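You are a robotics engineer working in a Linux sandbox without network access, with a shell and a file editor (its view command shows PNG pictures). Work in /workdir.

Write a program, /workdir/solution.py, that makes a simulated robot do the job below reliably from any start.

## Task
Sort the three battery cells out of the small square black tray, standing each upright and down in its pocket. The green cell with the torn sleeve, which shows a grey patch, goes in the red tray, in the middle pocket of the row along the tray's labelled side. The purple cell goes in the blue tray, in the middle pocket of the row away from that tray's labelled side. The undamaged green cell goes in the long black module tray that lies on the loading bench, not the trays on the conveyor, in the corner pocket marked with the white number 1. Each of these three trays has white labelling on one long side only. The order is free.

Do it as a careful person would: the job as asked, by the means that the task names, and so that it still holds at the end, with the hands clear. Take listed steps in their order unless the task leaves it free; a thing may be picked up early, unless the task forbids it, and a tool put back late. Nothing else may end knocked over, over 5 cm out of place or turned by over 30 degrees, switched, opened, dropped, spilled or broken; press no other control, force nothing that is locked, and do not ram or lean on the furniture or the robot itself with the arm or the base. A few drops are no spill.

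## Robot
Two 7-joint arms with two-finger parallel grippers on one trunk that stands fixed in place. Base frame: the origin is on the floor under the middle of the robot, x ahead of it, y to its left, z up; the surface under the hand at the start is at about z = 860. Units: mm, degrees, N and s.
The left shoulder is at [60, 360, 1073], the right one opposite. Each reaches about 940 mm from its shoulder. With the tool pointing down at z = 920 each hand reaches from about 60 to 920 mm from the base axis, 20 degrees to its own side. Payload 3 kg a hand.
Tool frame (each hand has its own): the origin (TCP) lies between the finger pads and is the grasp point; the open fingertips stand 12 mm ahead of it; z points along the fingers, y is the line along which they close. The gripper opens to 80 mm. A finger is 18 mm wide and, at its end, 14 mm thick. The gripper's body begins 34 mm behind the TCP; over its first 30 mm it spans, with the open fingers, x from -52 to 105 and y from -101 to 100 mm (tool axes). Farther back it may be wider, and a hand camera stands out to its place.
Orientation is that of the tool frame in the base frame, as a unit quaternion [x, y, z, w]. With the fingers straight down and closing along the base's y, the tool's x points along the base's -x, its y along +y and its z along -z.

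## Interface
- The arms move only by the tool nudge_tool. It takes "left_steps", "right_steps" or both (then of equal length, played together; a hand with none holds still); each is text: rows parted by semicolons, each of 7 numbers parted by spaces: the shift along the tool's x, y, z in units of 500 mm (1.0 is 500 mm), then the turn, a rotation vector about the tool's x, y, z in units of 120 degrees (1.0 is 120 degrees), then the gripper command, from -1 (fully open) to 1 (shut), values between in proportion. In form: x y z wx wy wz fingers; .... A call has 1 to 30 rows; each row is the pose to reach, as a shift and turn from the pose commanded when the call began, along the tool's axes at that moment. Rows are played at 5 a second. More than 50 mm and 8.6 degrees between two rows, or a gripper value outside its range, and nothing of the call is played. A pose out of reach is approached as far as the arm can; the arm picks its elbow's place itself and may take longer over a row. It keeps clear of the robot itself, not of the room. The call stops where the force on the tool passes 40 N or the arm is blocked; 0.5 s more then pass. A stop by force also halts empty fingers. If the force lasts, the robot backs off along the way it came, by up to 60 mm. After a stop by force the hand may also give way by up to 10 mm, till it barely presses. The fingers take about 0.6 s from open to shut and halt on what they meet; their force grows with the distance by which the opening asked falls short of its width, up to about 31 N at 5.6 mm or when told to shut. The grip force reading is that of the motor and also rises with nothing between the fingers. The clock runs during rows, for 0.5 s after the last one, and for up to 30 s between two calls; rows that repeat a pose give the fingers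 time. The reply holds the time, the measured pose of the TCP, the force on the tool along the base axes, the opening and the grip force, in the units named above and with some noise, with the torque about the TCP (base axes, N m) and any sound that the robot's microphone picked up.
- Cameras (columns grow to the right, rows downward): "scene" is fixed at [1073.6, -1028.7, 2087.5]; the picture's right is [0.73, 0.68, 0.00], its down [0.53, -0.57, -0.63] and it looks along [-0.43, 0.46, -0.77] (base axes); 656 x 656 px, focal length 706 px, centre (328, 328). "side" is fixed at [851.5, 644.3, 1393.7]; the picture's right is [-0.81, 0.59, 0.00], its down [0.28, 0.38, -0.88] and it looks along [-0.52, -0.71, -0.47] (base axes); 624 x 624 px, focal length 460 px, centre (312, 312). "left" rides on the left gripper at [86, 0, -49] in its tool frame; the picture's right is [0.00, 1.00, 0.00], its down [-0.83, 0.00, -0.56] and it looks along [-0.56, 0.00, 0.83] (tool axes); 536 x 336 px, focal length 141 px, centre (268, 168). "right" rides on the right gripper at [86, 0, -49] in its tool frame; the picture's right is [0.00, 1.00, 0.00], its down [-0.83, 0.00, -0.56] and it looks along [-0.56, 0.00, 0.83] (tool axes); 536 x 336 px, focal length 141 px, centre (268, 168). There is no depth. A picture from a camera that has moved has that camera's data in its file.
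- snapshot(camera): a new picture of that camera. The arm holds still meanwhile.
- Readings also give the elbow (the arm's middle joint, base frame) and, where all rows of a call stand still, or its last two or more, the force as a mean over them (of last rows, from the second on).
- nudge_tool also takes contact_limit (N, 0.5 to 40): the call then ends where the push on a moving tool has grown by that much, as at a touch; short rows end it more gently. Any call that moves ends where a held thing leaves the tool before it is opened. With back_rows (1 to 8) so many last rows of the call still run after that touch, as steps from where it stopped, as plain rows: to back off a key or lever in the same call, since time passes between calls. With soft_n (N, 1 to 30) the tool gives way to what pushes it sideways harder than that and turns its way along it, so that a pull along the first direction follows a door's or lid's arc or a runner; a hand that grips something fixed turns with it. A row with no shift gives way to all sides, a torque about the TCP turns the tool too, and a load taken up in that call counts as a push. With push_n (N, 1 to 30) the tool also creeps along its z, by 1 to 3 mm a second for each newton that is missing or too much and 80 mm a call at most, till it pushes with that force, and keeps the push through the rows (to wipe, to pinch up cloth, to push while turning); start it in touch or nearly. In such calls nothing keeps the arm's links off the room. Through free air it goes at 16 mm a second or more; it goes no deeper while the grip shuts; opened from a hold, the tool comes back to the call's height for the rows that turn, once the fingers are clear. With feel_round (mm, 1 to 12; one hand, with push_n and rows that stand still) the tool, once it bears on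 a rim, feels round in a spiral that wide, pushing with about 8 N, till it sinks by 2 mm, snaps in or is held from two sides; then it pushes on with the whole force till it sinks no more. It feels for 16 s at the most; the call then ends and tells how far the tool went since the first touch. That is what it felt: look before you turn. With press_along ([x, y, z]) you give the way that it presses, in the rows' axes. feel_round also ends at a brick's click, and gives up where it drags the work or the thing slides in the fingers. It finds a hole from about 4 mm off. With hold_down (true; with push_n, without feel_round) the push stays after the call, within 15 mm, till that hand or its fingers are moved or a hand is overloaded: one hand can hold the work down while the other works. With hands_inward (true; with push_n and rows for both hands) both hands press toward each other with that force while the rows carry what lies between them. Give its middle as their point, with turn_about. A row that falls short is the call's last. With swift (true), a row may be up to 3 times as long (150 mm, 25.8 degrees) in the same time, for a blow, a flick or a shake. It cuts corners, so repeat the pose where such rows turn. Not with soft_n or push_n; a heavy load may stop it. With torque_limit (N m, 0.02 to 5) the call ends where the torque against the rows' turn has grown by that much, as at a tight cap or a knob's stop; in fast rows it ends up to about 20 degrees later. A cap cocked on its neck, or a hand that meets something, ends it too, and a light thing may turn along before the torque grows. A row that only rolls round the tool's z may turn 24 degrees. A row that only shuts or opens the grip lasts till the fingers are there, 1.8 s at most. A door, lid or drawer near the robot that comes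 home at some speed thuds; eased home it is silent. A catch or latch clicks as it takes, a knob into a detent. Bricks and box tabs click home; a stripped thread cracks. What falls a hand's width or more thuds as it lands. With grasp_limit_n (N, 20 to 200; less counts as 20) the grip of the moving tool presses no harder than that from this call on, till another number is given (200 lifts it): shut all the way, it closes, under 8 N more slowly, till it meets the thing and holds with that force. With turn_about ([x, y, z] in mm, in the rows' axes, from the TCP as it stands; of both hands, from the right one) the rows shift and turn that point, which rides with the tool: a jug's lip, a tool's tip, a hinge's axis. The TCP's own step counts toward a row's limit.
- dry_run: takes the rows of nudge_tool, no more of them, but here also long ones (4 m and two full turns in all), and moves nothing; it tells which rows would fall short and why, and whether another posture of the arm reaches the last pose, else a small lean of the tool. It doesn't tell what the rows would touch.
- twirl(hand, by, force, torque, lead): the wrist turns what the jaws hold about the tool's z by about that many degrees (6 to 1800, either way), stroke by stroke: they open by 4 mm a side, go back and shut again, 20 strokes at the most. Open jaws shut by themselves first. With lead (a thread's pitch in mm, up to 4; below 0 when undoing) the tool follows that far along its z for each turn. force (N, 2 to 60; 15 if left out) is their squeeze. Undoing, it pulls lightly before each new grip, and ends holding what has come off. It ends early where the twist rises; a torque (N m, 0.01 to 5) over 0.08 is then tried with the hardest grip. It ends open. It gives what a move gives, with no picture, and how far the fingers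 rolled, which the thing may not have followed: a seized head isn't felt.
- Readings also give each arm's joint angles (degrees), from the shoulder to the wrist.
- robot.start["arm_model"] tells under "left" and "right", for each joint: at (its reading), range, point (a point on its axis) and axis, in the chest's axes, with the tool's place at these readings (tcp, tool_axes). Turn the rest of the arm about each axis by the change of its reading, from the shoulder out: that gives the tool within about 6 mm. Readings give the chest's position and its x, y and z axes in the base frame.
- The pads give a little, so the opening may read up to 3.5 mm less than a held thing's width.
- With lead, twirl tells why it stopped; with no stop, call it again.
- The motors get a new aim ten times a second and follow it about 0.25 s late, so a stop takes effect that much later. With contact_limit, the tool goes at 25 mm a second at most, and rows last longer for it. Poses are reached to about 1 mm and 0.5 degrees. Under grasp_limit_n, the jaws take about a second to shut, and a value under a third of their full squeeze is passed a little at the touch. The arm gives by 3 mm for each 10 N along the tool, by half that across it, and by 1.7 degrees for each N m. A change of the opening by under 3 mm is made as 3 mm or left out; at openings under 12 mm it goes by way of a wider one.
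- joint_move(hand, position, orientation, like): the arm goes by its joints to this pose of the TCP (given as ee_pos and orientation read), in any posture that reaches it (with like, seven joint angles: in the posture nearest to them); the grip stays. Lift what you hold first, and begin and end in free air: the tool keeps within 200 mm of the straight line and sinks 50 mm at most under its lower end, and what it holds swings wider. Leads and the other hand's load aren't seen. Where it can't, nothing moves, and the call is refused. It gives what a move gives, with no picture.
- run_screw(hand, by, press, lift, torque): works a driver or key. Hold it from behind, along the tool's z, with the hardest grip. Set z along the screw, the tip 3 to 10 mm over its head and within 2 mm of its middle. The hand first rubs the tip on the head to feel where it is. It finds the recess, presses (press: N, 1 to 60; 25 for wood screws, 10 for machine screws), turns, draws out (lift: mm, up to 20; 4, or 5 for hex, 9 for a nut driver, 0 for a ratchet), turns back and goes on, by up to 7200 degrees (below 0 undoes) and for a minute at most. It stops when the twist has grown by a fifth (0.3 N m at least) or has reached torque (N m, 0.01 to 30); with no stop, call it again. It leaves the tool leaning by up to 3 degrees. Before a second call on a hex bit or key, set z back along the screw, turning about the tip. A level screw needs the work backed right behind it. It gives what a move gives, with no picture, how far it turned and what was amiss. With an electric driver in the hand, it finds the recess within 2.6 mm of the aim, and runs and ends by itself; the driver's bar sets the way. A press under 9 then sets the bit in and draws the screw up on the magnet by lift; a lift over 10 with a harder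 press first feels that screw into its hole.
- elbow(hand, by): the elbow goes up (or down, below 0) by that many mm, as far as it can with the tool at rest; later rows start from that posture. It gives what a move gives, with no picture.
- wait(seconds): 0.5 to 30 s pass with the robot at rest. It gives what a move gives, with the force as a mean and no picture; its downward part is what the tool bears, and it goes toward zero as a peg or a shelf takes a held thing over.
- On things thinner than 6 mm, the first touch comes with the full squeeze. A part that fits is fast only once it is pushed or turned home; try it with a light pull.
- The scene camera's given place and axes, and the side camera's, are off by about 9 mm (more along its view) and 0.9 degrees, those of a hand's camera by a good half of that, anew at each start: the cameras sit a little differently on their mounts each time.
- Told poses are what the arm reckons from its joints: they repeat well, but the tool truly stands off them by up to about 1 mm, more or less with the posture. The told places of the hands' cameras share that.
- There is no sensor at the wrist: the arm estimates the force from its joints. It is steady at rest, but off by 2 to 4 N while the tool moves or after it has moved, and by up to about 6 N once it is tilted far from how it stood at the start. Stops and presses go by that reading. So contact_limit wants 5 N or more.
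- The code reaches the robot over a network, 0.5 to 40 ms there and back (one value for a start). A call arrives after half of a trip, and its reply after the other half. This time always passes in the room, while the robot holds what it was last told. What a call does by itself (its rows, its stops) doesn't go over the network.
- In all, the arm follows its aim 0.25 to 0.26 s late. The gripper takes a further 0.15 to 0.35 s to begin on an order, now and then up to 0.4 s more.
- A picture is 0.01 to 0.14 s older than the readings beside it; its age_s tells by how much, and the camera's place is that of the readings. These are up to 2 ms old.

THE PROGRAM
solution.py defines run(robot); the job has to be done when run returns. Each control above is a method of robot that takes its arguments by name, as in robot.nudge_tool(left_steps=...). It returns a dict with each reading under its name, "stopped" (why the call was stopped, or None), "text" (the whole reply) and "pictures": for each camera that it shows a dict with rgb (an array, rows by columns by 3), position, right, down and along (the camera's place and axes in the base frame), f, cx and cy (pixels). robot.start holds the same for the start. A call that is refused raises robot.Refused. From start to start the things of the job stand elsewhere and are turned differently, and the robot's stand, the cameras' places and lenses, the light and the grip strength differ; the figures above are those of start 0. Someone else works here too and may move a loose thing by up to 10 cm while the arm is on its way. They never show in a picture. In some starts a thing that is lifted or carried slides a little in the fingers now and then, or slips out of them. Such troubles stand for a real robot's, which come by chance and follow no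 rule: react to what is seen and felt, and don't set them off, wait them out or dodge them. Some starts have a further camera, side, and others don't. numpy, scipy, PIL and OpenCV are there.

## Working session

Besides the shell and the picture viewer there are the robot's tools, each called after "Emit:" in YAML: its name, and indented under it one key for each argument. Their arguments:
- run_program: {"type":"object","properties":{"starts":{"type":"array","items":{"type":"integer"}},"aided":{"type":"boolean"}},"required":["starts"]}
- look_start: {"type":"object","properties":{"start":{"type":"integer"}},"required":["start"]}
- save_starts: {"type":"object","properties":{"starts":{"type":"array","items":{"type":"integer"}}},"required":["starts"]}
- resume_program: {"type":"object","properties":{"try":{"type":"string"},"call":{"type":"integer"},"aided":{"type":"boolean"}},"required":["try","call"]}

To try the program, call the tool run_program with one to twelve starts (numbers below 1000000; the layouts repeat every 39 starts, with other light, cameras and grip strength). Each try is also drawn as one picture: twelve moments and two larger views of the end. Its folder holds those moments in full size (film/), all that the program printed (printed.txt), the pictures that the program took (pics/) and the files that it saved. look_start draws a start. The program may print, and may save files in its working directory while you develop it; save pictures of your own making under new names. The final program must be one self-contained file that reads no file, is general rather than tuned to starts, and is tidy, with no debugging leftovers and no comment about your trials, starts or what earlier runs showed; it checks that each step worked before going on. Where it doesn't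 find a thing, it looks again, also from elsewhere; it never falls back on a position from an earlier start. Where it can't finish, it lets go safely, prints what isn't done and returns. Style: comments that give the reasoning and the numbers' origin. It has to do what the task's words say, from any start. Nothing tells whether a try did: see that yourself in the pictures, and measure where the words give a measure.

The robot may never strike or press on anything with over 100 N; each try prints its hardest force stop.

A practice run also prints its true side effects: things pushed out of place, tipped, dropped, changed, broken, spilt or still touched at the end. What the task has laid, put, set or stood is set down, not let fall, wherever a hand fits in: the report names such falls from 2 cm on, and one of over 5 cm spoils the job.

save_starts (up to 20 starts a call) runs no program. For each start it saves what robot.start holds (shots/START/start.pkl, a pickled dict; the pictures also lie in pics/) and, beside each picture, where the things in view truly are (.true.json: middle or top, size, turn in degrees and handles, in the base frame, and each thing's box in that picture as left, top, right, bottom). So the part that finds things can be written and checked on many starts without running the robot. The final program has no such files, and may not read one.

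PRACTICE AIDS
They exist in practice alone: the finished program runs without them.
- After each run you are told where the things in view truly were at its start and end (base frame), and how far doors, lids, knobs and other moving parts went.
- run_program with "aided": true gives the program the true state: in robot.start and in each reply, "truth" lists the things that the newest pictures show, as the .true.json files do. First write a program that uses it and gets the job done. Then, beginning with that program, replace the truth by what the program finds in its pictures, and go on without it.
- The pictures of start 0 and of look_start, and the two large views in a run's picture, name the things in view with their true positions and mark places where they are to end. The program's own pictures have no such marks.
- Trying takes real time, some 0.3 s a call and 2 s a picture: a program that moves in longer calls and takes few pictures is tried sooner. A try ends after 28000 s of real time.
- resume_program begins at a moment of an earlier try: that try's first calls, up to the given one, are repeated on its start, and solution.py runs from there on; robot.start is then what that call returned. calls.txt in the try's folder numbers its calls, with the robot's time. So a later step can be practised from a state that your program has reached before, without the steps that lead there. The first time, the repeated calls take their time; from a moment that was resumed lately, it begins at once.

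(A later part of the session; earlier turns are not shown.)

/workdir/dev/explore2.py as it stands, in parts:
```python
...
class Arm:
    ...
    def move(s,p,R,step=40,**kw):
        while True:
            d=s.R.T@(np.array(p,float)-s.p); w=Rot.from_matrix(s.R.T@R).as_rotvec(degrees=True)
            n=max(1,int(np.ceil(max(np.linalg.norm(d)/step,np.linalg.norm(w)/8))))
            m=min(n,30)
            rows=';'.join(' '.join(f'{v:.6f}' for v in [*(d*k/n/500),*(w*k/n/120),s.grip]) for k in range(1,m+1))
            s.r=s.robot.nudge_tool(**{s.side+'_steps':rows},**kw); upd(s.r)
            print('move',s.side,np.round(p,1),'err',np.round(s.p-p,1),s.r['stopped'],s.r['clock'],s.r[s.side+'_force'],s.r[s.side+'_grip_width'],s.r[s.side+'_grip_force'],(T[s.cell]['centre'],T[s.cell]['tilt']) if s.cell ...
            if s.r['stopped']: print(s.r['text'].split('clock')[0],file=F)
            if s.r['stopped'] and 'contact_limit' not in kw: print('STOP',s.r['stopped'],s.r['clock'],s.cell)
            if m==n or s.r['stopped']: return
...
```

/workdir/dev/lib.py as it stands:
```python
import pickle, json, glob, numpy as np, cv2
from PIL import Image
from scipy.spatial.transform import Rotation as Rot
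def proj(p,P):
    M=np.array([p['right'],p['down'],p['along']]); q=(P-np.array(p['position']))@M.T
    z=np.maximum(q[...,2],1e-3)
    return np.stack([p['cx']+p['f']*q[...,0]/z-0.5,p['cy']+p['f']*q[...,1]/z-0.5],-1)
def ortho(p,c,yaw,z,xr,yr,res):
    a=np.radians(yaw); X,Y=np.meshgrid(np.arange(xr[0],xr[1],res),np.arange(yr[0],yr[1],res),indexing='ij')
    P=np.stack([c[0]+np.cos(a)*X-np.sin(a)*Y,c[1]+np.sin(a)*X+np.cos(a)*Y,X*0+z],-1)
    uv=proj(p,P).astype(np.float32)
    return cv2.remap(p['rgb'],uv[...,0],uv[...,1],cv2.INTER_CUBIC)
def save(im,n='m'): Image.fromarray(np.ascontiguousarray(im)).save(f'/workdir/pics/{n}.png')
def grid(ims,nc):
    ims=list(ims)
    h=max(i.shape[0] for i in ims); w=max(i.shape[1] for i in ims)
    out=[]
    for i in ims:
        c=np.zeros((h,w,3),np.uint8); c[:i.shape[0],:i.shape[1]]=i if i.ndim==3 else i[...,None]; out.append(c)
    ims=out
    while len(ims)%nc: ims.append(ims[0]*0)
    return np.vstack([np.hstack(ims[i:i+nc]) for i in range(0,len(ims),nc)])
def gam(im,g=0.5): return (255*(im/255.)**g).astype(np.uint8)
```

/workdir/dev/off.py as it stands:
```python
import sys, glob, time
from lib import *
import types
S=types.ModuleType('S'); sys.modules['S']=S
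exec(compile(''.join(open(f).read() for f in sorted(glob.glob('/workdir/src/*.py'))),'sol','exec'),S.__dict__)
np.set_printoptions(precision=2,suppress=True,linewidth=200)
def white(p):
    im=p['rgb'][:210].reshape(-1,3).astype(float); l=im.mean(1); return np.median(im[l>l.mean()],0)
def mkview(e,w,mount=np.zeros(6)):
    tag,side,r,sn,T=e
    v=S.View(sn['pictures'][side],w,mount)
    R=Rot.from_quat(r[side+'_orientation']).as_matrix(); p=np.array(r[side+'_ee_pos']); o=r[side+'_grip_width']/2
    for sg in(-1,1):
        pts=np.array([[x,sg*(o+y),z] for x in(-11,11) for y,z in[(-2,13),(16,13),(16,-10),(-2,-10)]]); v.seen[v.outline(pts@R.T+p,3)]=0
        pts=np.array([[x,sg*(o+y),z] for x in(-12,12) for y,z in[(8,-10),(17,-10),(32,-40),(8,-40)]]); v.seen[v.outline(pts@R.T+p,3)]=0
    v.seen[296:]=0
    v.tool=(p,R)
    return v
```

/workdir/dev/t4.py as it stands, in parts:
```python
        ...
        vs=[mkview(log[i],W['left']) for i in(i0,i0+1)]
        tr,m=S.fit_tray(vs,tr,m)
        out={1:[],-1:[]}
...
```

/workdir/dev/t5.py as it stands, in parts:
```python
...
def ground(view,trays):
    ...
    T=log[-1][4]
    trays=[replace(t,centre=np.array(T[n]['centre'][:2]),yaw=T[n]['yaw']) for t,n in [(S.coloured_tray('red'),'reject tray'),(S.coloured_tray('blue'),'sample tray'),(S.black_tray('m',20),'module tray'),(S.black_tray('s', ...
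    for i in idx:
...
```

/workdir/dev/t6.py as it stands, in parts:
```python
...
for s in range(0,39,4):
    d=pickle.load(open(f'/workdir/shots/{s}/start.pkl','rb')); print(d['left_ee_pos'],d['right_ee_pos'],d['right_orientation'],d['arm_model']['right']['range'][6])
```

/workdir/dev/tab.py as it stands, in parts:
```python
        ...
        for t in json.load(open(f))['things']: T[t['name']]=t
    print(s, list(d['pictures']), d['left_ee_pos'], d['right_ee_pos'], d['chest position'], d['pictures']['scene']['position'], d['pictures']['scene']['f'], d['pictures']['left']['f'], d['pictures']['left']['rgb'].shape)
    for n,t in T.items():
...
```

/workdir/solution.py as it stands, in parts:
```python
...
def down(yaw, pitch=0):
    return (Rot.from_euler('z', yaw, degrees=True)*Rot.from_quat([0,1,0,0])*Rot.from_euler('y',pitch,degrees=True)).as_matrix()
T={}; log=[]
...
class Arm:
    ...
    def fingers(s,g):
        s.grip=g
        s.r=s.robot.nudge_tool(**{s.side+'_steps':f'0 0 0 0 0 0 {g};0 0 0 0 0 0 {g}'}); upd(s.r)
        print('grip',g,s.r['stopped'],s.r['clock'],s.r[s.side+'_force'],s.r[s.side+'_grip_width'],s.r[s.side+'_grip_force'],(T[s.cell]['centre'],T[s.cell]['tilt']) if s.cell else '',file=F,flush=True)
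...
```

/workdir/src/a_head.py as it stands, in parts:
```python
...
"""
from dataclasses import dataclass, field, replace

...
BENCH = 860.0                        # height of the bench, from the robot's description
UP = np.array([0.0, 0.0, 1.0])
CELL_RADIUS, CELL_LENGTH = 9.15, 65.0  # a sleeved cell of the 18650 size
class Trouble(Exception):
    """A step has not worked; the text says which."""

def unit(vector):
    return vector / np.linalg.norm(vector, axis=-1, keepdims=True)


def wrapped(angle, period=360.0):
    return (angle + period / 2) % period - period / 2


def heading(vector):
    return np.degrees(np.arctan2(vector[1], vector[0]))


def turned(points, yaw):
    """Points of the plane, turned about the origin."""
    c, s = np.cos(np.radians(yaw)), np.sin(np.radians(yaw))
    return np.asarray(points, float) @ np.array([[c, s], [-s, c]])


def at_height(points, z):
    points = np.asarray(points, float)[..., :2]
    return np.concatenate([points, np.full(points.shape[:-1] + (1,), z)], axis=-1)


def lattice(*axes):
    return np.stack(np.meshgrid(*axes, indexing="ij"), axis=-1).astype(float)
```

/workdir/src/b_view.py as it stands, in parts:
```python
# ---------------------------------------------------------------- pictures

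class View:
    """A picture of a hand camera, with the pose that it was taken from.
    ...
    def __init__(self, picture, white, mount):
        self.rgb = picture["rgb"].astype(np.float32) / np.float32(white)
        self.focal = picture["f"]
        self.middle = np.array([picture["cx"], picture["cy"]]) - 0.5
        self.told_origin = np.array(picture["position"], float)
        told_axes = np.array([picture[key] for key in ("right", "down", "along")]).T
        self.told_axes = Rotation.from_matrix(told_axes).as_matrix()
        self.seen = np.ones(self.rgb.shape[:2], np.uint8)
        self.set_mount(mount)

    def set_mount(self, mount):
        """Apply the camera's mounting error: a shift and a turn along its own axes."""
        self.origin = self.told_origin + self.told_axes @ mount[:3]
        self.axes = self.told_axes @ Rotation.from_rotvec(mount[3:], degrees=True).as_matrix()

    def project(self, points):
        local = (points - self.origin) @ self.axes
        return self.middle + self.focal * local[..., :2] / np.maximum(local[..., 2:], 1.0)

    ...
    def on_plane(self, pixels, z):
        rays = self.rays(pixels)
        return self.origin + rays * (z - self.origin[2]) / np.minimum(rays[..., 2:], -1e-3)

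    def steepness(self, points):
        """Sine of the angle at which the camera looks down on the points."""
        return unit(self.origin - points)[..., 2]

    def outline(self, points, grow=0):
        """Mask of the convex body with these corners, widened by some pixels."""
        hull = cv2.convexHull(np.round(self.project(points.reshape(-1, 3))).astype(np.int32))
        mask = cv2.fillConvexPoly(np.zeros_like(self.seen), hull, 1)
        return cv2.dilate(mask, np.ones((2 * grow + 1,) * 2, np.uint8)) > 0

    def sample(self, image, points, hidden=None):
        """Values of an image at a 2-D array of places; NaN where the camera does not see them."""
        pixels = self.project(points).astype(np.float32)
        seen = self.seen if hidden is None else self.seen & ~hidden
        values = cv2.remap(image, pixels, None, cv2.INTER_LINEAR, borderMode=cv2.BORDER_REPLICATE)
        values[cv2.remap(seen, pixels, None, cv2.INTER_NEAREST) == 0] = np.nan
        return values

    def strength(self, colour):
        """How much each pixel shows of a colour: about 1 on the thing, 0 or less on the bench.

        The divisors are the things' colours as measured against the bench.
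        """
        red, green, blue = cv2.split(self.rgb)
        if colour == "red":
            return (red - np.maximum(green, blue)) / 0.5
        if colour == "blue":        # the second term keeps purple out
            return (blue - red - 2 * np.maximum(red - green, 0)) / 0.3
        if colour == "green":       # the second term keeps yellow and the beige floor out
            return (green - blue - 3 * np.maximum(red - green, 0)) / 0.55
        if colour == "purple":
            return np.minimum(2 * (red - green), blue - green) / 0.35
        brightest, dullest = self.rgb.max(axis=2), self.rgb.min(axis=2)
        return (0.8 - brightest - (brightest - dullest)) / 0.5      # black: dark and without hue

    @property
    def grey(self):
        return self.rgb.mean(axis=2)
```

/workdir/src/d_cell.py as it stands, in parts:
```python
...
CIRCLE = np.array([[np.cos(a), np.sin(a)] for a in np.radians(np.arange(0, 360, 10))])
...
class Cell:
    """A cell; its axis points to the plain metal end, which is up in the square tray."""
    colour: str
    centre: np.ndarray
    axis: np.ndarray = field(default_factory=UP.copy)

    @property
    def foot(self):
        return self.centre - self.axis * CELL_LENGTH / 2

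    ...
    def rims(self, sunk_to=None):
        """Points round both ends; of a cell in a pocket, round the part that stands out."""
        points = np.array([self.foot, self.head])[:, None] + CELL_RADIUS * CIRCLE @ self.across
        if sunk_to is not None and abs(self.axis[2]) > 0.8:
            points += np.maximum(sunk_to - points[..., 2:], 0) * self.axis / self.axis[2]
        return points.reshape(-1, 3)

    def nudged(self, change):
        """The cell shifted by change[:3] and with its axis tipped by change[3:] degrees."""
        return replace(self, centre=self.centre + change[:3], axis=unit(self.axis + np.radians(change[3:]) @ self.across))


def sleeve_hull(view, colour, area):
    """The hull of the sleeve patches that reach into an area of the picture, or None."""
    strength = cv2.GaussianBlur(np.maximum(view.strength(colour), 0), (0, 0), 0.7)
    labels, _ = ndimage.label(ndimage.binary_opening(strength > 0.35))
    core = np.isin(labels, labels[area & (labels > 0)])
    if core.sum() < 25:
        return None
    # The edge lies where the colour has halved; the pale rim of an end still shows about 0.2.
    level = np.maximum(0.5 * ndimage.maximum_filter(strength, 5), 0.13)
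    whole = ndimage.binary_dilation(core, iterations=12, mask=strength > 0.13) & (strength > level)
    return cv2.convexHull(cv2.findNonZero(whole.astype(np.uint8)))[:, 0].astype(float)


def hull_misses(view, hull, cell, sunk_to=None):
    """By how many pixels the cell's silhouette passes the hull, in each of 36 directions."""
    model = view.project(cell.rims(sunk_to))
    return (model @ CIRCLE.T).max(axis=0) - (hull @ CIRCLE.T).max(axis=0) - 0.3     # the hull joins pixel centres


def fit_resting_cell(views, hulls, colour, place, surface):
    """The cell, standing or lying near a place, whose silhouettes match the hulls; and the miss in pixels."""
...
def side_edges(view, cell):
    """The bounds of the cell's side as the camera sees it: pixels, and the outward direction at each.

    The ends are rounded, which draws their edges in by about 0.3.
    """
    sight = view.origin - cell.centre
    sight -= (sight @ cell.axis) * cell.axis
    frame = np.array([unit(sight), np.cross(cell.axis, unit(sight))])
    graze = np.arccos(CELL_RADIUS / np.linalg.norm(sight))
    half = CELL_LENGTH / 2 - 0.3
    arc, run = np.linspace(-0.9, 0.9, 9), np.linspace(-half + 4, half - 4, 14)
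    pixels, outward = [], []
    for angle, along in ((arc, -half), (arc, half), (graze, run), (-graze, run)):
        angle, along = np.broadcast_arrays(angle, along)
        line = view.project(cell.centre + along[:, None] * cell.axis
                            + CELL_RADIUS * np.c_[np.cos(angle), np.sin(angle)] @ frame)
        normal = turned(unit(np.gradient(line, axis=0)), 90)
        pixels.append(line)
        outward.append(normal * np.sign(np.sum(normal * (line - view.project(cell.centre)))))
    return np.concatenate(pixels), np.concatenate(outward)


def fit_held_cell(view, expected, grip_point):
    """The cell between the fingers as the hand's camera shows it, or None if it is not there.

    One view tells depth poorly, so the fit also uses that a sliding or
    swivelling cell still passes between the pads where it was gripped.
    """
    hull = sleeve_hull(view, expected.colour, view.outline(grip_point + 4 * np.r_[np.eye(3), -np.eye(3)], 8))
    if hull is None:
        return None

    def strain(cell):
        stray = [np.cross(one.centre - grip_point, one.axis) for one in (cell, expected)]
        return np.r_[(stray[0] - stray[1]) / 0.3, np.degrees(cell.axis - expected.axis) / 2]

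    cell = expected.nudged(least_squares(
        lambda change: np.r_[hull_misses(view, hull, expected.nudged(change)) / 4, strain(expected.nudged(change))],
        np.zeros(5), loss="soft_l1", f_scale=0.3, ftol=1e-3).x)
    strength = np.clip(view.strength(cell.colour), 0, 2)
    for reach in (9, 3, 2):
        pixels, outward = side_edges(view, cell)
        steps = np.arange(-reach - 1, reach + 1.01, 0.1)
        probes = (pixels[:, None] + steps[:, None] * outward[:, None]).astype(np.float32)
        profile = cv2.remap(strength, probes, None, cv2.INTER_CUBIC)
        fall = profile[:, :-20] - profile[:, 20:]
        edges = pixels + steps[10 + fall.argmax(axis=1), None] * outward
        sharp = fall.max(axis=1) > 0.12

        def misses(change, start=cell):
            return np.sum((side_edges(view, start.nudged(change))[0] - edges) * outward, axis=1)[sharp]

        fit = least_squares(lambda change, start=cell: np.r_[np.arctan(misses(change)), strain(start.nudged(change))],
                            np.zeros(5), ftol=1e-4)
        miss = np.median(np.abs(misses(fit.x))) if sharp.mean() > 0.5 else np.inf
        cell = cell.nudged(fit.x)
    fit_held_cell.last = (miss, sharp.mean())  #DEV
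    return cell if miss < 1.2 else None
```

View /workdir/pics/m.png

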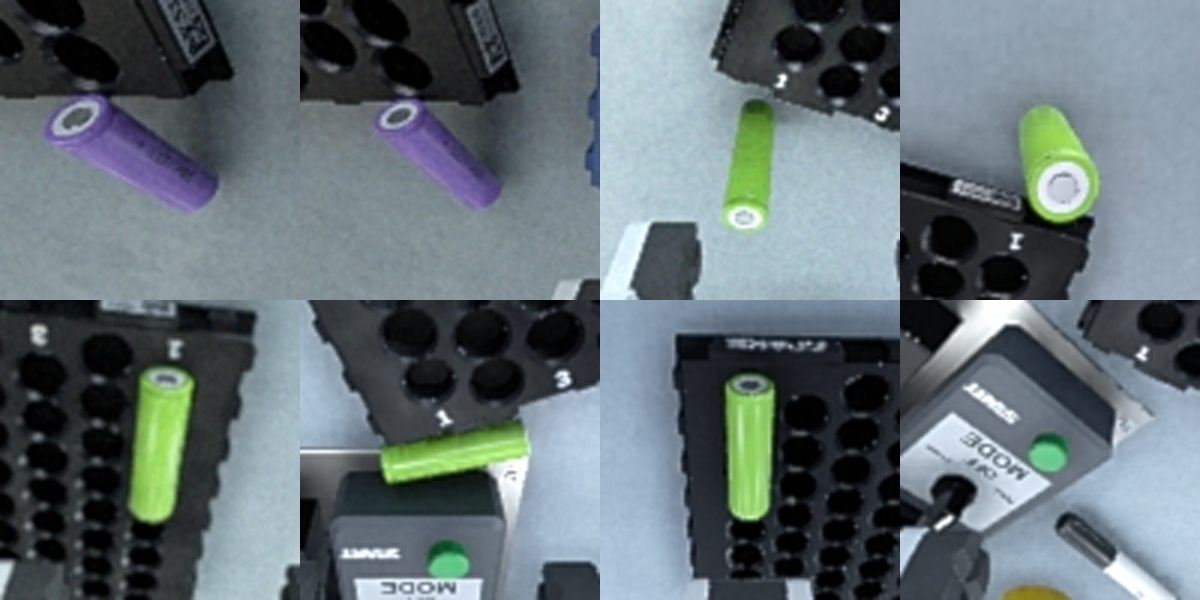

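```bash
cd /workdir && python3 - <<'E'
p='src/b_view.py'; s=open(p).read()
s=s.replace('''        if colour == "green":       # the second term keeps yellow and the beige floor out
            return (green - blue - 3 * np.maximum(red - green, 0)) / 0.55
''','''        if colour == "green":       # the sleeves' green has more red than blue, unlike teal, and less than yellow
            return (green - blue - 7 * np.maximum(red - green, 0) - 4 * np.maximum(blue - red, 0)) / 0.55
''')
s=s.replace('''    def steepness(''','''    def ground(self):
        """For each pixel, where its ray meets the bench's plane."""
        return self.on_plane(lattice(*map(np.arange, self.seen.shape))[..., ::-1], BENCH)

    def steepness(''')
s=s.replace('''        self.seen = np.ones(self.rgb.shape[:2], np.uint8)
''','''        self.grey = self.rgb.mean(axis=2)
        self.seen = np.ones(self.grey.shape, np.uint8)
        self.sleeves = self.sleeve_mask("green") | self.sleeve_mask("purple")
''')
s=s.replace('''    @property
    def grey(self):
        return self.rgb.mean(axis=2)
''','''    def sleeve_mask(self, colour):
        """Where cells of a colour show, with their metal ends and blurred edges."""
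        mask = ndimage.binary_opening(self.strength(colour) > 0.35)
        return ndimage.binary_fill_holes(ndimage.binary_dilation(mask, iterations=2))
''')
open(p,'w').write(s)
E
cat > src/c_tray.py <<'E'

# ------------------------------------------------------------------- trays

STEEP = 0.55        # sine of 33 degrees; seen flatter than that, pockets blur into each other


@dataclass(eq=False)
class Tray:
    """A tray in its own frame: y runs along it and +x is its labelled side."""
    name: str
    colour: str
    size: tuple                 # over the ribs
    top: float                  # height of its top face
    floor: float                # height of its pockets' floors
    pockets: np.ndarray
    rim: tuple                  # radius and height of the edge that shows round a pocket
    centre: np.ndarray = None
    yaw: float = 0.0

    def place(self, points, z):
        return at_height(self.centre + turned(points, self.yaw), z)

    def local(self, places):
        return turned(np.asarray(places)[..., :2] - self.centre, -self.yaw)

    def covers(self, places, margin=0.0):
        return np.all(np.abs(self.local(places)) < np.array(self.size) / 2 + margin, axis=-1)


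# The trays' measures were taken from rectified pictures of them.
def coloured_tray(colour):
    pockets = lattice([-18, 18], [-36, 0, 36]).reshape(-1, 2)
    return Tray(f"{colour} tray", colour, (86, 122), BENCH + 26, BENCH + 4, pockets, (11.0, BENCH + 26))


def black_tray(name, columns):
    """Columns of eight pockets, 24.7 apart; every other one is set off by half the pitch of 20.6."""
    pockets = np.array([[20.6 * (row - 3.75 + column % 2 / 2), 24.7 * (column - (columns - 1) / 2)]
                        for column in range(columns) for row in range(8)])
    return Tray(name, "black", (188, 24.7 * columns + 36), BENCH + 20, BENCH + 6, pockets, (9.3, BENCH + 18.7))


def footprint(views, tray, places, others):
    """Evidence from -1 to 1 that the tray, not one of the others, covers the places; 0 if unseen.

    A side wall also has the colour, but only under the tray does it show both
    at the height of the top and at that of the bench.
    """
    total, weights = np.zeros(places.shape[:2]), np.full(places.shape[:2], 1e-9)
    for view in views:
        image = np.clip(4 * view.strength(tray.colour) - 2, -1, 1)
        value = np.minimum(*(view.sample(image, at_height(places, z), view.sleeves) for z in (tray.top, BENCH)))
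        # Steep views count most: slanting ones are coarse and show sheen.
        weight = np.isfinite(value) * view.steepness(at_height(places, tray.top)) ** 4
        total += weight * np.nan_to_num(value)
        weights += weight
    evidence = (total / weights).astype(np.float32)
    for other in others:
        evidence[other.covers(places)] = -1
    return evidence


def match_outline(evidence, places, tray, turn):
    """The tray put where its outline fits the evidence best, and that fit (1 at most).

    Its yaw may change by `turn` either way.
    """
    step = places[1, 0, 0] - places[0, 0, 0]
    half = np.array(tray.size) / 2
    border = 12.0               # the strip round the tray that should not have its colour
    reach = int((np.linalg.norm(half) + 2 * border) / step)
    offsets = step * lattice(*[np.arange(-reach, reach + 1)] * 2)

    def best_at(yaw):
        outside = np.max(np.abs(turned(offsets, -yaw)) - half, axis=-1)
        inner = np.clip(0.5 - outside / step, 0, 1)
        strip = np.clip(0.5 - (outside - border) / step, 0, 1) - inner
        pattern = 0.6 * inner / inner.sum() - 0.4 * strip / strip.sum()
        fits = cv2.filter2D(evidence, -1, pattern.astype(np.float32), borderType=cv2.BORDER_CONSTANT)
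        return fits.max(), yaw, np.unravel_index(np.argmax(fits), fits.shape)

    _, yaw, _ = max(map(best_at, tray.yaw + np.arange(-turn, turn + 1, 3.0)))
    fit, yaw, index = max(map(best_at, yaw + np.arange(-2, 2.1, 0.5)))
    return replace(tray, centre=places[index].copy(), yaw=yaw), fit


def sight_tray(view, tray, others):
    """The tray by its outline in one view; it may have been moved by the 100 mm that the task warns of."""
    span = np.arange(0, np.hypot(*tray.size) / 2 + 120, 2.5)
    places = tray.centre + lattice(*[np.r_[-span[:0:-1], span]] * 2)
    evidence = footprint([view], tray, places, others) * (view.steepness(at_height(places, tray.top)) > STEEP)
    return match_outline(evidence, places, tray, 45)[0]


def pocket_marks(view, tray):
    """The pockets that the view shows well: their places on the tray and in the picture."""
    radius, z = tray.rim
    step, search = 0.5, 8.0     # the search stays under half the pitch, clear of the next pocket
    pockets = tray.pockets[view.steepness(tray.place(tray.pockets, z)) > STEEP]
    if not len(pockets):
        return pockets, pockets
    low, high = pockets.min(axis=0) - 24, pockets.max(axis=0) + 24
    places = lattice(np.arange(low[0], high[0], step), np.arange(low[1], high[1], step))
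    flat = view.sample(np.log(view.grey + 0.1), tray.place(places, z), view.sleeves)
    slopes = np.nan_to_num(np.gradient(cv2.GaussianBlur(flat, (0, 0), 1.2)))
    slopes /= np.hypot(*slopes) + 0.1       # evened out, so that a glint does not pull the ring
    offsets = step * lattice(*[np.arange(-28, 29)] * 2)
    distance = np.linalg.norm(offsets, axis=-1)
    ring = np.exp(-0.5 * ((distance - radius) / 0.6) ** 2)
    ring /= ring.sum()
    response = sum(cv2.filter2D(slopes[k], -1, ring * offsets[..., k] / radius) for k in (0, 1))
    covered = cv2.filter2D(np.isnan(flat).astype(np.float32), -1, ring)
    found, span = [], int(search / step)
    for pocket in pockets:
        i, j = np.round((pocket - low) / step).astype(int) - span
        window = response[i:i + 2 * span + 1, j:j + 2 * span + 1]
        a, b = np.unravel_index(np.argmax(window), window.shape)
        if 0 < a < 2 * span and 0 < b < 2 * span and window[a, b] > 0.15 and covered[i + a, j + b] < 0.1:
            peak = [i + a + vertex(window[a - 1:a + 2, b]), j + b + vertex(window[a, b - 1:b + 2])]
            found.append([pocket, view.project(tray.place(low + step * np.array(peak), z))])
    found = np.reshape(found, (-1, 2, 2))
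    return found[:, 0], found[:, 1]


def vertex(values):
    """Where the parabola through three values peaks, counted from the middle one."""
    return 0.5 * (values[0] - values[2]) / np.minimum(values[0] - 2 * values[1] + values[2], -1e-9)


def fit_tray(views, guesses, calibrate=False):
    """Fit a tray to its pockets, from a guess for each view; None if they do not bear it out.

    To calibrate, the camera's mounting is fitted too and left in the views,
    which must then have been taken with the hand turned differently.
    """
    marks = [(view, guess, *pocket_marks(view, guess)) for view, guess in zip(views, guesses)]
    marks = [mark for mark in marks if len(mark[2]) >= 2]
    if len(marks) < (len(views) if calibrate else 1):
        note("fit_tray: few marks", guesses[0].name)  #DEV
        return None
    rough = marks[0][1]

    def posed(values):
        return replace(rough, centre=rough.centre + values[:2], yaw=rough.yaw + values[2])

    def misses(values):
        if calibrate:
            for view in views:
                view.set_mount(values[3:])
        return np.concatenate([posed(values).local(view.on_plane(pixels, rough.rim[1])) - pockets
                               for view, _, pockets, pixels in marks])

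    # Weak priors; the description gives a hand camera some 5 mm and 0.5 degrees of error.
    spread = np.array([30, 30, 10, 4, 4, 4, 0.2, 0.2, 0.2])[:9 if calibrate else 3]
    values = least_squares(lambda v: np.r_[misses(v).ravel() / 0.4, v / spread], 0 * spread, loss="soft_l1").x
    miss = np.percentile(np.linalg.norm(misses(values), axis=1), 70)
    note("fit_tray", rough.name, round(miss, 2), [len(m[2]) for m in marks], values)  #DEV
    return posed(values) if miss < 1.2 else None


def long_side(tray, side):
    """Points on the band that carries the labelling if this side (+1 or -1) has it, and the way it faces.

    The black trays have numbers along the top's edge, the others stickers on the wall.
    """
    if tray.colour == "black":
        band = lattice(side * np.arange(81, 88.0), np.arange(*tray.pockets[[0, -1], 1] + [-8, 8]))
        return tray.place(band, tray.top), UP
    line = np.c_[np.full(100, side * tray.size[0] / 2), np.arange(-50, 50)]
    band = np.array([tray.place(line, z) for z in np.arange(BENCH + 6, tray.top - 4)])
    return band, at_height(turned([side, 0], tray.yaw), 0.0)


def label_vote(view, tray, side):
    """1 if the view shows white labelling on this long side, -1 if it shows it plain, else 0."""
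    band, facing = long_side(tray, side)
    sight = view.origin - band
    distance = np.linalg.norm(sight, axis=-1)
    sharpness = view.focal * (sight @ facing) / distance ** 2       # pixels to the mm
    colours = view.sample(view.rgb, band, view.sleeves)[sharpness > (0.4 if tray.colour == "black" else 0.27)]
    colours = colours[np.isfinite(colours[:, 0])]
    if len(colours) < 80 * len(band):       # any 80 mm of a labelled side have some white
        return 0
    white = np.mean(colours.min(axis=1) > np.maximum(0.72 * colours.max(axis=1), 0.4))
    if tray.colour == "black":
        white = 4 * np.mean(colours.min(axis=1) > np.median(colours) + 0.25)    # thin strokes, on a top with sheen
    note("label", tray.name, side, round(white, 3), len(colours) // len(band))  #DEV
    return 1 if white > 0.12 else -1 if white < 0.04 else 0

E
cat > src/e_arm.py <<'E'

# -------------------------------------------------------------------- arms

FULLY_OPEN = 80.0


@dataclass(eq=False)
class Pose:
    """A pose of the tool with its fingers closing along a level line.

    At yaw 0 the camera is on the robot's side of the tool; pitch raises the camera's side.
    """
    position: np.ndarray
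    yaw: float
    pitch: float = 0.0

    @property
    def axes(self):
        return Rotation.from_euler("ZY", [self.yaw, 180 + self.pitch], degrees=True).as_matrix()

    def place(self, points):
        return self.position + points @ self.axes.T

    def raised(self, by):
        return replace(self, position=self.position + by * UP)

    def to_base(self, cell):
        return replace(cell, centre=self.place(cell.centre), axis=self.axes @ cell.axis)

    def to_tool(self, cell):
        return replace(cell, centre=(cell.centre - self.position) @ self.axes, axis=cell.axis @ self.axes)


def finger_boxes(opening):
    """Corners of each finger's tip and of its shank, which spreads toward the gripper's body."""
    tip = [(0, 12), (14, 12), (14, -10), (0, -10)]
    shank = [(8, -10), (16, -10), (32, -40), (8, -40)]
    return [np.array([[x, side * (opening / 2 + y), z] for x in (-9, 0, 9) for y, z in part])
            for side in (-1, 1) for part in (tip, shank)]


# The underside of the gripper's body with the camera, as described, and a generous wrist behind it.
BODY = np.concatenate([lattice(np.linspace(-52, 105, 12), np.linspace(-101, 101, 15), [-34]).reshape(-1, 3),
                       *(at_height(55 * CIRCLE[::2], z) for z in range(-64, -260, -30))])


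class Arm:
    """One arm with its gripper and camera."""

    def __init__(self, robot, side):
        self.robot, self.side = robot, side
        model = robot.start["arm_model"][side]
        self.shoulder = np.add(robot.start["chest position"], model["point"][0])
        self.twist_range = np.sort(np.multiply(model["range"][6], np.sign(model["axis"][6][2])))
        self.opening = FULLY_OPEN
        self.held = None            # the cell between the fingers, in the tool's frame
        self.mount = np.zeros(6)
        self.read(robot.start)
        # The hand starts over the bench, which is the light part of what lies under it.
        picture = robot.start["pictures"][side]
        raw = View(picture, 1.0, self.mount)
        under = raw.rgb[np.all(np.abs(raw.ground() - self.pose.position)[..., :2] < [80, 200], axis=-1)]
        light = under.mean(axis=1)
        self.white = np.median(under[light > 0.7 * np.percentile(light, 90)], axis=0)

    def read(self, reply):
        self.stopped = reply["stopped"]
        self.width = reply[f"{self.side}_grip_width"]
        self.axes = Rotation.from_quat(reply[f"{self.side}_orientation"]).as_matrix()
        self.pose = Pose(np.array(reply[f"{self.side}_ee_pos"], float), heading(self.axes[:, 1]) - 90,
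                         np.degrees(np.arctan2(self.axes[2, 0], -self.axes[2, 2])))
        if self.held is not None and self.width < 14:       # a held cell reads 17 mm or more
            self.held = None
            raise Trouble("the cell has left the fingers")

    def bearing(self, place):
        return heading(place[:2] - self.shoulder[:2])

    def distance(self, place):
        return np.linalg.norm(place[..., :2] - self.shoulder[:2], axis=-1)

    def twist(self, pose):
        """About the angle that the last joint needs for the pose."""
        middle = self.twist_range.mean()
        return middle + wrapped(pose.yaw - self.bearing(pose.position) - middle)

    def steps(self, route, shift, turn):
        """Poses from here along the route, with the wrist turning the way that its range allows."""
        stops = [np.r_[pose.position, self.bearing(pose.position) + self.twist(pose), pose.pitch]
                 for pose in (self.pose, *route)]
        poses = []
        for start, end in zip(stops, stops[1:]):
            count = max(np.linalg.norm((end - start)[:3]) / shift, np.linalg.norm((end - start)[3:]) / turn)
            poses += [Pose(values[:3], *values[3:]) for values in np.linspace(start, end, int(np.ceil(count)) + 1)[1:]]
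        return poses

    def rows(self, poses):
        rows = [[*(pose.position - self.pose.position) @ self.axes / 500,
                 *Rotation.from_matrix(self.axes.T @ pose.axes).as_rotvec(degrees=True) / 120,
                 1 - 2 * self.opening / FULLY_OPEN] for pose in poses]
        return {f"{self.side}_steps": "; ".join(" ".join(f"{value:.6f}" for value in row) for row in rows)}

    def still_rows(self, count):
        return {f"{self.side}_steps": "; ".join([f"0 0 0 0 0 0 {1 - 2 * self.opening / FULLY_OPEN:.3f}"] * count)}

    def reaches(self, route):
        return "every row is in reach" in self.robot.dry_run(**self.rows(self.steps(route, 150, 40)[-30:]))["text"]

    def move(self, *route, speed=200.0, **options):
        """Follow the route; tell whether a contact_limit among the options has ended it early."""
        poses = self.steps(route, speed / 5, 8.0)       # 5 rows a second, each within 8.6 degrees
        for first in range(0, len(poses), 22):          # 22 rows stay under half a turn
            self.read(self.robot.nudge_tool(**self.rows(poses[first:first + 22]), **options))
            if self.stopped and "contact_limit" in options:
                return True
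            if self.stopped:
                raise Trouble(f"the {self.side} arm was stopped: {self.stopped}")
        if np.linalg.norm(self.pose.position - route[-1].position) > 8:
            raise Trouble(f"the {self.side} arm has fallen short")
        return False

    def touch(self, goal, speed=10.0):
        """Creep to the goal or till something is met. 7 N is just over the force reading's error."""
        return self.move(goal, speed=speed, contact_limit=7)

    def feel_for_pocket(self):
        """Spiral on the rim till the held cell sinks, then press it down lightly."""
        self.read(self.robot.nudge_tool(**self.still_rows(12), push_n=10, feel_round=4,
                                        press_along=(-UP @ self.axes).tolist()))

    def grip(self, opening):
        self.opening = opening
        self.read(self.robot.nudge_tool(**self.still_rows(2)))

    def look(self):
        """A picture from where the hand has come to rest, with the gripper masked out."""
        self.read(self.robot.wait(seconds=0.5))
        return self.view(self.robot.snapshot(camera=self.side))

    def view(self, reply):
        view = View(reply["pictures"][self.side], self.white, self.mount)
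        for box in finger_boxes(self.width):
            view.seen[view.outline(self.pose.place(box), 7)] = 0
        view.seen[int(view.project(self.pose.place(np.array([0.0, 0.0, -24.0])))[1]):] = 0
        return view

E
```

```text
(no output)
```

```bash
cd /workdir && python3 - <<'E'
p='src/d_cell.py'; s=open(p).read()
s=s.replace('@dataclass\n','@dataclass(eq=False)\n')
s=s.replace('''def sleeve_hull(view, colour, area):
    """The hull of the sleeve patches that reach into an area of the picture, or None."""
    strength = cv2.GaussianBlur(np.maximum(view.strength(colour), 0), (0, 0), 0.7)
''','''def cube(centre, half):
    return centre + half * lattice(*[[-1, 1]] * 3)


def sleeve_hull(view, colour, area, hidden=False):
    """The hull of the sleeve patches that reach into an area of the picture, or None."""
    strength = np.where(hidden, 0, cv2.GaussianBlur(np.maximum(view.strength(colour), 0), (0, 0), 0.7))
''')
s=s.replace('''    """The bounds of the cell's side as the camera sees it: pixels, and the outward direction at each.
''','''    """The bounds of the cell's side as the camera sees it: points, and the picture's outward direction at each.
''')
s=s.replace('''    pixels, outward = [], []
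''','''    points, outward = [], []
''')
s=s.replace('''        line = view.project(cell.centre + along[:, None] * cell.axis
                            + CELL_RADIUS * np.c_[np.cos(angle), np.sin(angle)] @ frame)
        normal = turned(unit(np.gradient(line, axis=0)), 90)
        pixels.append(line)
''','''        points.append(cell.centre + along[:, None] * cell.axis + CELL_RADIUS * np.c_[np.cos(angle), np.sin(angle)] @ frame)
        line = view.project(points[-1])
        normal = turned(unit(np.gradient(line, axis=0)), 90)
''')
s=s.replace("return np.concatenate(pixels), np.concatenate(outward)","return np.concatenate(points), np.concatenate(outward)")
s=s.replace("def fit_held_cell(view, expected, grip_point):","def fit_held_cell(view, expected, grip_point, surface):")
s=s.replace("view.outline(grip_point + 4 * np.r_[np.eye(3), -np.eye(3)], 8)","view.outline(cube(grip_point, 12))")
s=s.replace('''    cell = expected.nudged(least_squares(
        lambda change: np.r_[hull_misses(view, hull, expected.nudged(change)) / 4, strain(expected.nudged(change))],
''','''    cell = expected.nudged(least_squares(
        lambda change: np.r_[hull_misses(view, hull, expected.nudged(change), surface) / 4,
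                             strain(expected.nudged(change))],
''')
s=s.replace('''        pixels, outward = side_edges(view, cell)
''','''        points, outward = side_edges(view, cell)
        pixels = view.project(points)
''')
s=s.replace("sharp = fall.max(axis=1) > 0.12","sharp = (fall.max(axis=1) > 0.12) & (points[:, 2] > surface + 2)")
s=s.replace("np.sum((side_edges(view, start.nudged(change))[0] - edges) * outward, axis=1)[sharp]","np.sum((view.project(side_edges(view, start.nudged(change))[0]) - edges) * outward, axis=1)[sharp]")
s=s.replace("if sharp.mean() > 0.5 else","if sharp.mean() > 0.35 else")
s=s.replace("    fit_held_cell.last = (miss, sharp.mean())  #DEV\n","    note('held fit', round(miss, 2), round(sharp.mean(), 2))  #DEV\n")
s=s.rstrip('\n')+'''


def standing_cells(views, tray, colour):
    """The cells of a colour that stand in the tray: those whose axis is on a sleeve in all views."""
    axes = np.array([tray.place(tray.pockets, z) for z in np.linspace(tray.top, tray.floor + CELL_LENGTH, 8)])
    shown = np.array([view.sample(view.sleeve_mask(colour).astype(np.float32), axes) for view in views])
    share = np.nansum(shown, axis=(0, 1)) / np.maximum(np.isfinite(shown).sum(axis=(0, 1)), 12)
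    note("standing", colour, np.sort(share)[-4:])  #DEV
    return [Cell(colour, tray.place(pocket, tray.floor + CELL_LENGTH / 2)) for pocket in tray.pockets[share > 0.8]]


def bare_sectors(views, cell):
    """For each 10 degrees round a standing cell, the share of its middle part without sleeve; NaN if unseen."""
    normals = at_height(CIRCLE, 0.0)
    points = cell.centre + np.linspace(-10, 20, 16)[:, None, None] * UP + CELL_RADIUS * normals
    shares, sharpest = np.full(len(CIRCLE), np.nan), np.full(len(CIRCLE), 0.2)
    for view in views:
        sight = view.origin - cell.centre
        sharpness = view.focal * (normals @ sight) / (sight @ sight)        # pixels to the mm
        share = np.clip(2 - view.sample(view.strength(cell.colour), points) / 0.2, 0, 1).mean(axis=0)
        better = (sharpness > sharpest) & (CIRCLE @ unit(sight[:2]) > 0.7) & np.isfinite(share)
        shares[better], sharpest[better] = share[better], sharpness[better]
    return shares


def ring_contrast(view, cell):
    """How clearly the cell's head shows the white ring round a darker button that belongs at its foot."""
    pale = view.rgb.min(axis=2)
    rings = np.arange(0.5, 6.1, 0.5)[:, None, None] * CIRCLE @ cell.across
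    shifts = lattice(*[np.arange(-3, 3.1, 0.5)] * 2).reshape(-1, 2) @ cell.across
    profiles = [view.sample(pale, cell.head + shift + rings).mean(axis=1) for shift in shifts]
    profile = max(profiles, key=lambda values: values[-3:].sum())      # centred on the pale end
    note("ring", profile)  #DEV
    return 1 - profile[3:8].min() / profile[-3:].max()

'''
open(p,'w').write(s)
E
cat > src/f_scene.py <<'E'

# --------------------------------------------------------------- the bench

@dataclass(eq=False)
class Job:
    """A cell and the pocket that it goes in."""
    name: str
    tray: Tray
    pocket: np.ndarray
    cell: Cell = None           # where it was last seen
    resting: bool = True        # false while it is carried or lost
    tumbled: bool = False       # which end is which has to be looked at
    done: bool = False


class Scene:
    """What is known of the bench: the trays, the cells, and how high other things may stand."""

    STEP = 8.0

    def __init__(self):
        self.square = black_tray("square tray", 6)
        module, red, blue = black_tray("module tray", 20), coloured_tray("red"), coloured_tray("blue")
        self.trays = [module, self.square, red, blue]
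        # The module's numbers count up along its y, so number 1 is at the first column's end on the labelled side.
        self.jobs = [Job("torn green cell", red, np.array([18.0, 0.0])),
                     Job("purple cell", blue, np.array([-18.0, 0.0])),
                     Job("undamaged green cell", module, module.pockets[7])]
        self.places = self.grid(self.STEP)
        self.levels = BENCH + np.arange(0, 200, 15.0)
        self.solid = np.ones(self.levels.shape + self.places.shape[:2], bool)
        self.bare = np.zeros(self.places.shape[:2], bool)
        self.clutter = np.full(self.bare.shape, self.levels[-1])

    @staticmethod
    def grid(step):
        """Places over all that the two arms reach."""
        return lattice(np.arange(100, 1000, step), np.arange(-1300, 1300, step))

    def others(self, tray):
        return [other for other in self.trays
                if other is not tray and other.colour == tray.colour and other.centre is not None]

    def find_trays(self, views):
        """Place the trays from views of the whole bench; tell which are missing.

        The long black tray goes first, as the square one would also fit on its end.
        """
        places = self.grid(4.0)
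        for tray in self.trays:
            tray.centre = None
        for tray in self.trays:
            found, fit = match_outline(footprint(views, tray, places, self.others(tray)), places, tray, 90)
            note("find", tray.name, found.centre, found.yaw, round(fit, 2))  #DEV
            if fit > 0.45:      # a whole tray scores 0.6 to 0.9
                tray.centre, tray.yaw = found.centre, found.yaw
        return [tray.name for tray in self.trays if tray.centre is None]

    def locate(self, views, tray, calibrate=False):
        """Measure a tray anew in views from well above it; tell whether that worked."""
        fitted = fit_tray(views, [sight_tray(view, tray, self.others(tray)) for view in views], calibrate)
        return self.update(tray, fitted and fit_tray(views, [fitted] * len(views), calibrate))

    def refine(self, view, tray, leeway):
        """Measure a tray from close by, where one pocket looks like the next; so it may not have moved far."""
        fitted = fit_tray([view], [tray])
        near = fitted is not None and np.linalg.norm(fitted.local(view.origin) - tray.local(view.origin)) < leeway
        return near and self.update(tray, fitted)

    def update(self, tray, fitted):
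        if fitted is None:
            return False
        for job in self.jobs:       # cells in a tray go where it goes
            if job.cell and job.resting and tray.covers(job.cell.centre):
                job.cell.centre = fitted.place(tray.local(job.cell.centre), job.cell.centre[2])
        tray.centre, tray.yaw = fitted.centre, fitted.yaw
        return True

    def clear_space(self, view):
        """Strike out the space through which a view sees the bare bench, a tray, or the floor before the bench."""
        rgb = cv2.GaussianBlur(view.rgb, (0, 0), 1.0)
        light = np.log(rgb.mean(axis=2) + 0.05)
        even = (np.hypot(*np.gradient(light)) < 0.014) & (np.abs(light) < 0.5) & (view.seen > 0)
        even &= np.abs(np.log((rgb[..., 0] + 0.05) / (rgb[..., 2] + 0.05))) < 0.09      # the floor is warmer
        patches, _ = ndimage.label(ndimage.binary_erosion(even, iterations=2))
        ground = view.ground()
        # Machine housings are as grey as the bench, but no tray lies on them.
        counts = np.bincount(patches[self.surface(ground, 60) > BENCH], minlength=1)
        bench = np.isin(patches, 1 + np.flatnonzero(counts[1:] > 30))
        self.bare |= view.sample(bench.astype(np.float32), at_height(self.places, BENCH)) > 0.5
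        front = self.places[np.argmax(self.bare.sum(axis=1) > 15), 0, 0]
        clear = ndimage.binary_dilation(bench, iterations=4) | view.sleeves | (ground[..., 0] < front + 20)
        clear |= self.surface(ground, 25) > BENCH       # with the shade round a tray
        image = cv2.medianBlur(clear.astype(np.float32), 5)
        for solid, z in zip(self.solid, self.levels):
            solid &= ~(view.sample(image, at_height(self.places, z)) > 0.5)
        heights = np.where(self.solid, self.levels[:, None, None] + 10, BENCH).max(axis=0)
        self.clutter = ndimage.maximum_filter(np.where(self.places[..., 0] < front, BENCH, heights), 3)

    def surface(self, points, margin=0.0):
        """Height of the tray or bench under the points."""
        return np.max([np.where(tray.covers(points, margin), tray.top, BENCH) for tray in self.trays], axis=0)

    def clash(self, points, spared=None):
        """How far the points reach into things. What is known counts 1000 times what is only suspected."""
        depth = np.clip(self.surface(points, 1.0) - points[:, 2], 0, 10)
        for job in self.jobs:
            if job.cell and job.resting and job is not spared:
                offsets = points - job.cell.centre
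                along = np.clip(offsets @ job.cell.axis, -CELL_LENGTH / 2, CELL_LENGTH / 2)
                depth += np.maximum(CELL_RADIUS + 4 - np.linalg.norm(offsets - np.outer(along, job.cell.axis), axis=1), 0)
        index = np.clip(np.round((points[:, :2] - self.places[0, 0]) / self.STEP), 0, np.array(self.bare.shape) - 1)
        return 1000 * depth.sum() + np.clip(self.clutter[tuple(index.astype(int).T)] - points[:, 2], 0, 10).sum()

    def other_cells(self, view, job):
        mask = np.zeros(view.seen.shape, bool)
        for other in self.jobs:
            if other is not job and other.resting and other.cell.colour == job.cell.colour:
                if (other.cell.centre - view.origin) @ view.axes[:, 2] > 40:
                    mask |= view.outline(other.cell.rims(), 5)
        return mask

    def sightings(self, view, job):
        """Places where the view shows the colour of the job's cell, the nearest to its last place first."""
        mask = view.sleeve_mask(job.cell.colour) & ~self.other_cells(view, job) & (view.seen > 0)
        _, _, stats, middles = cv2.connectedComponentsWithStats(mask.astype(np.uint8))
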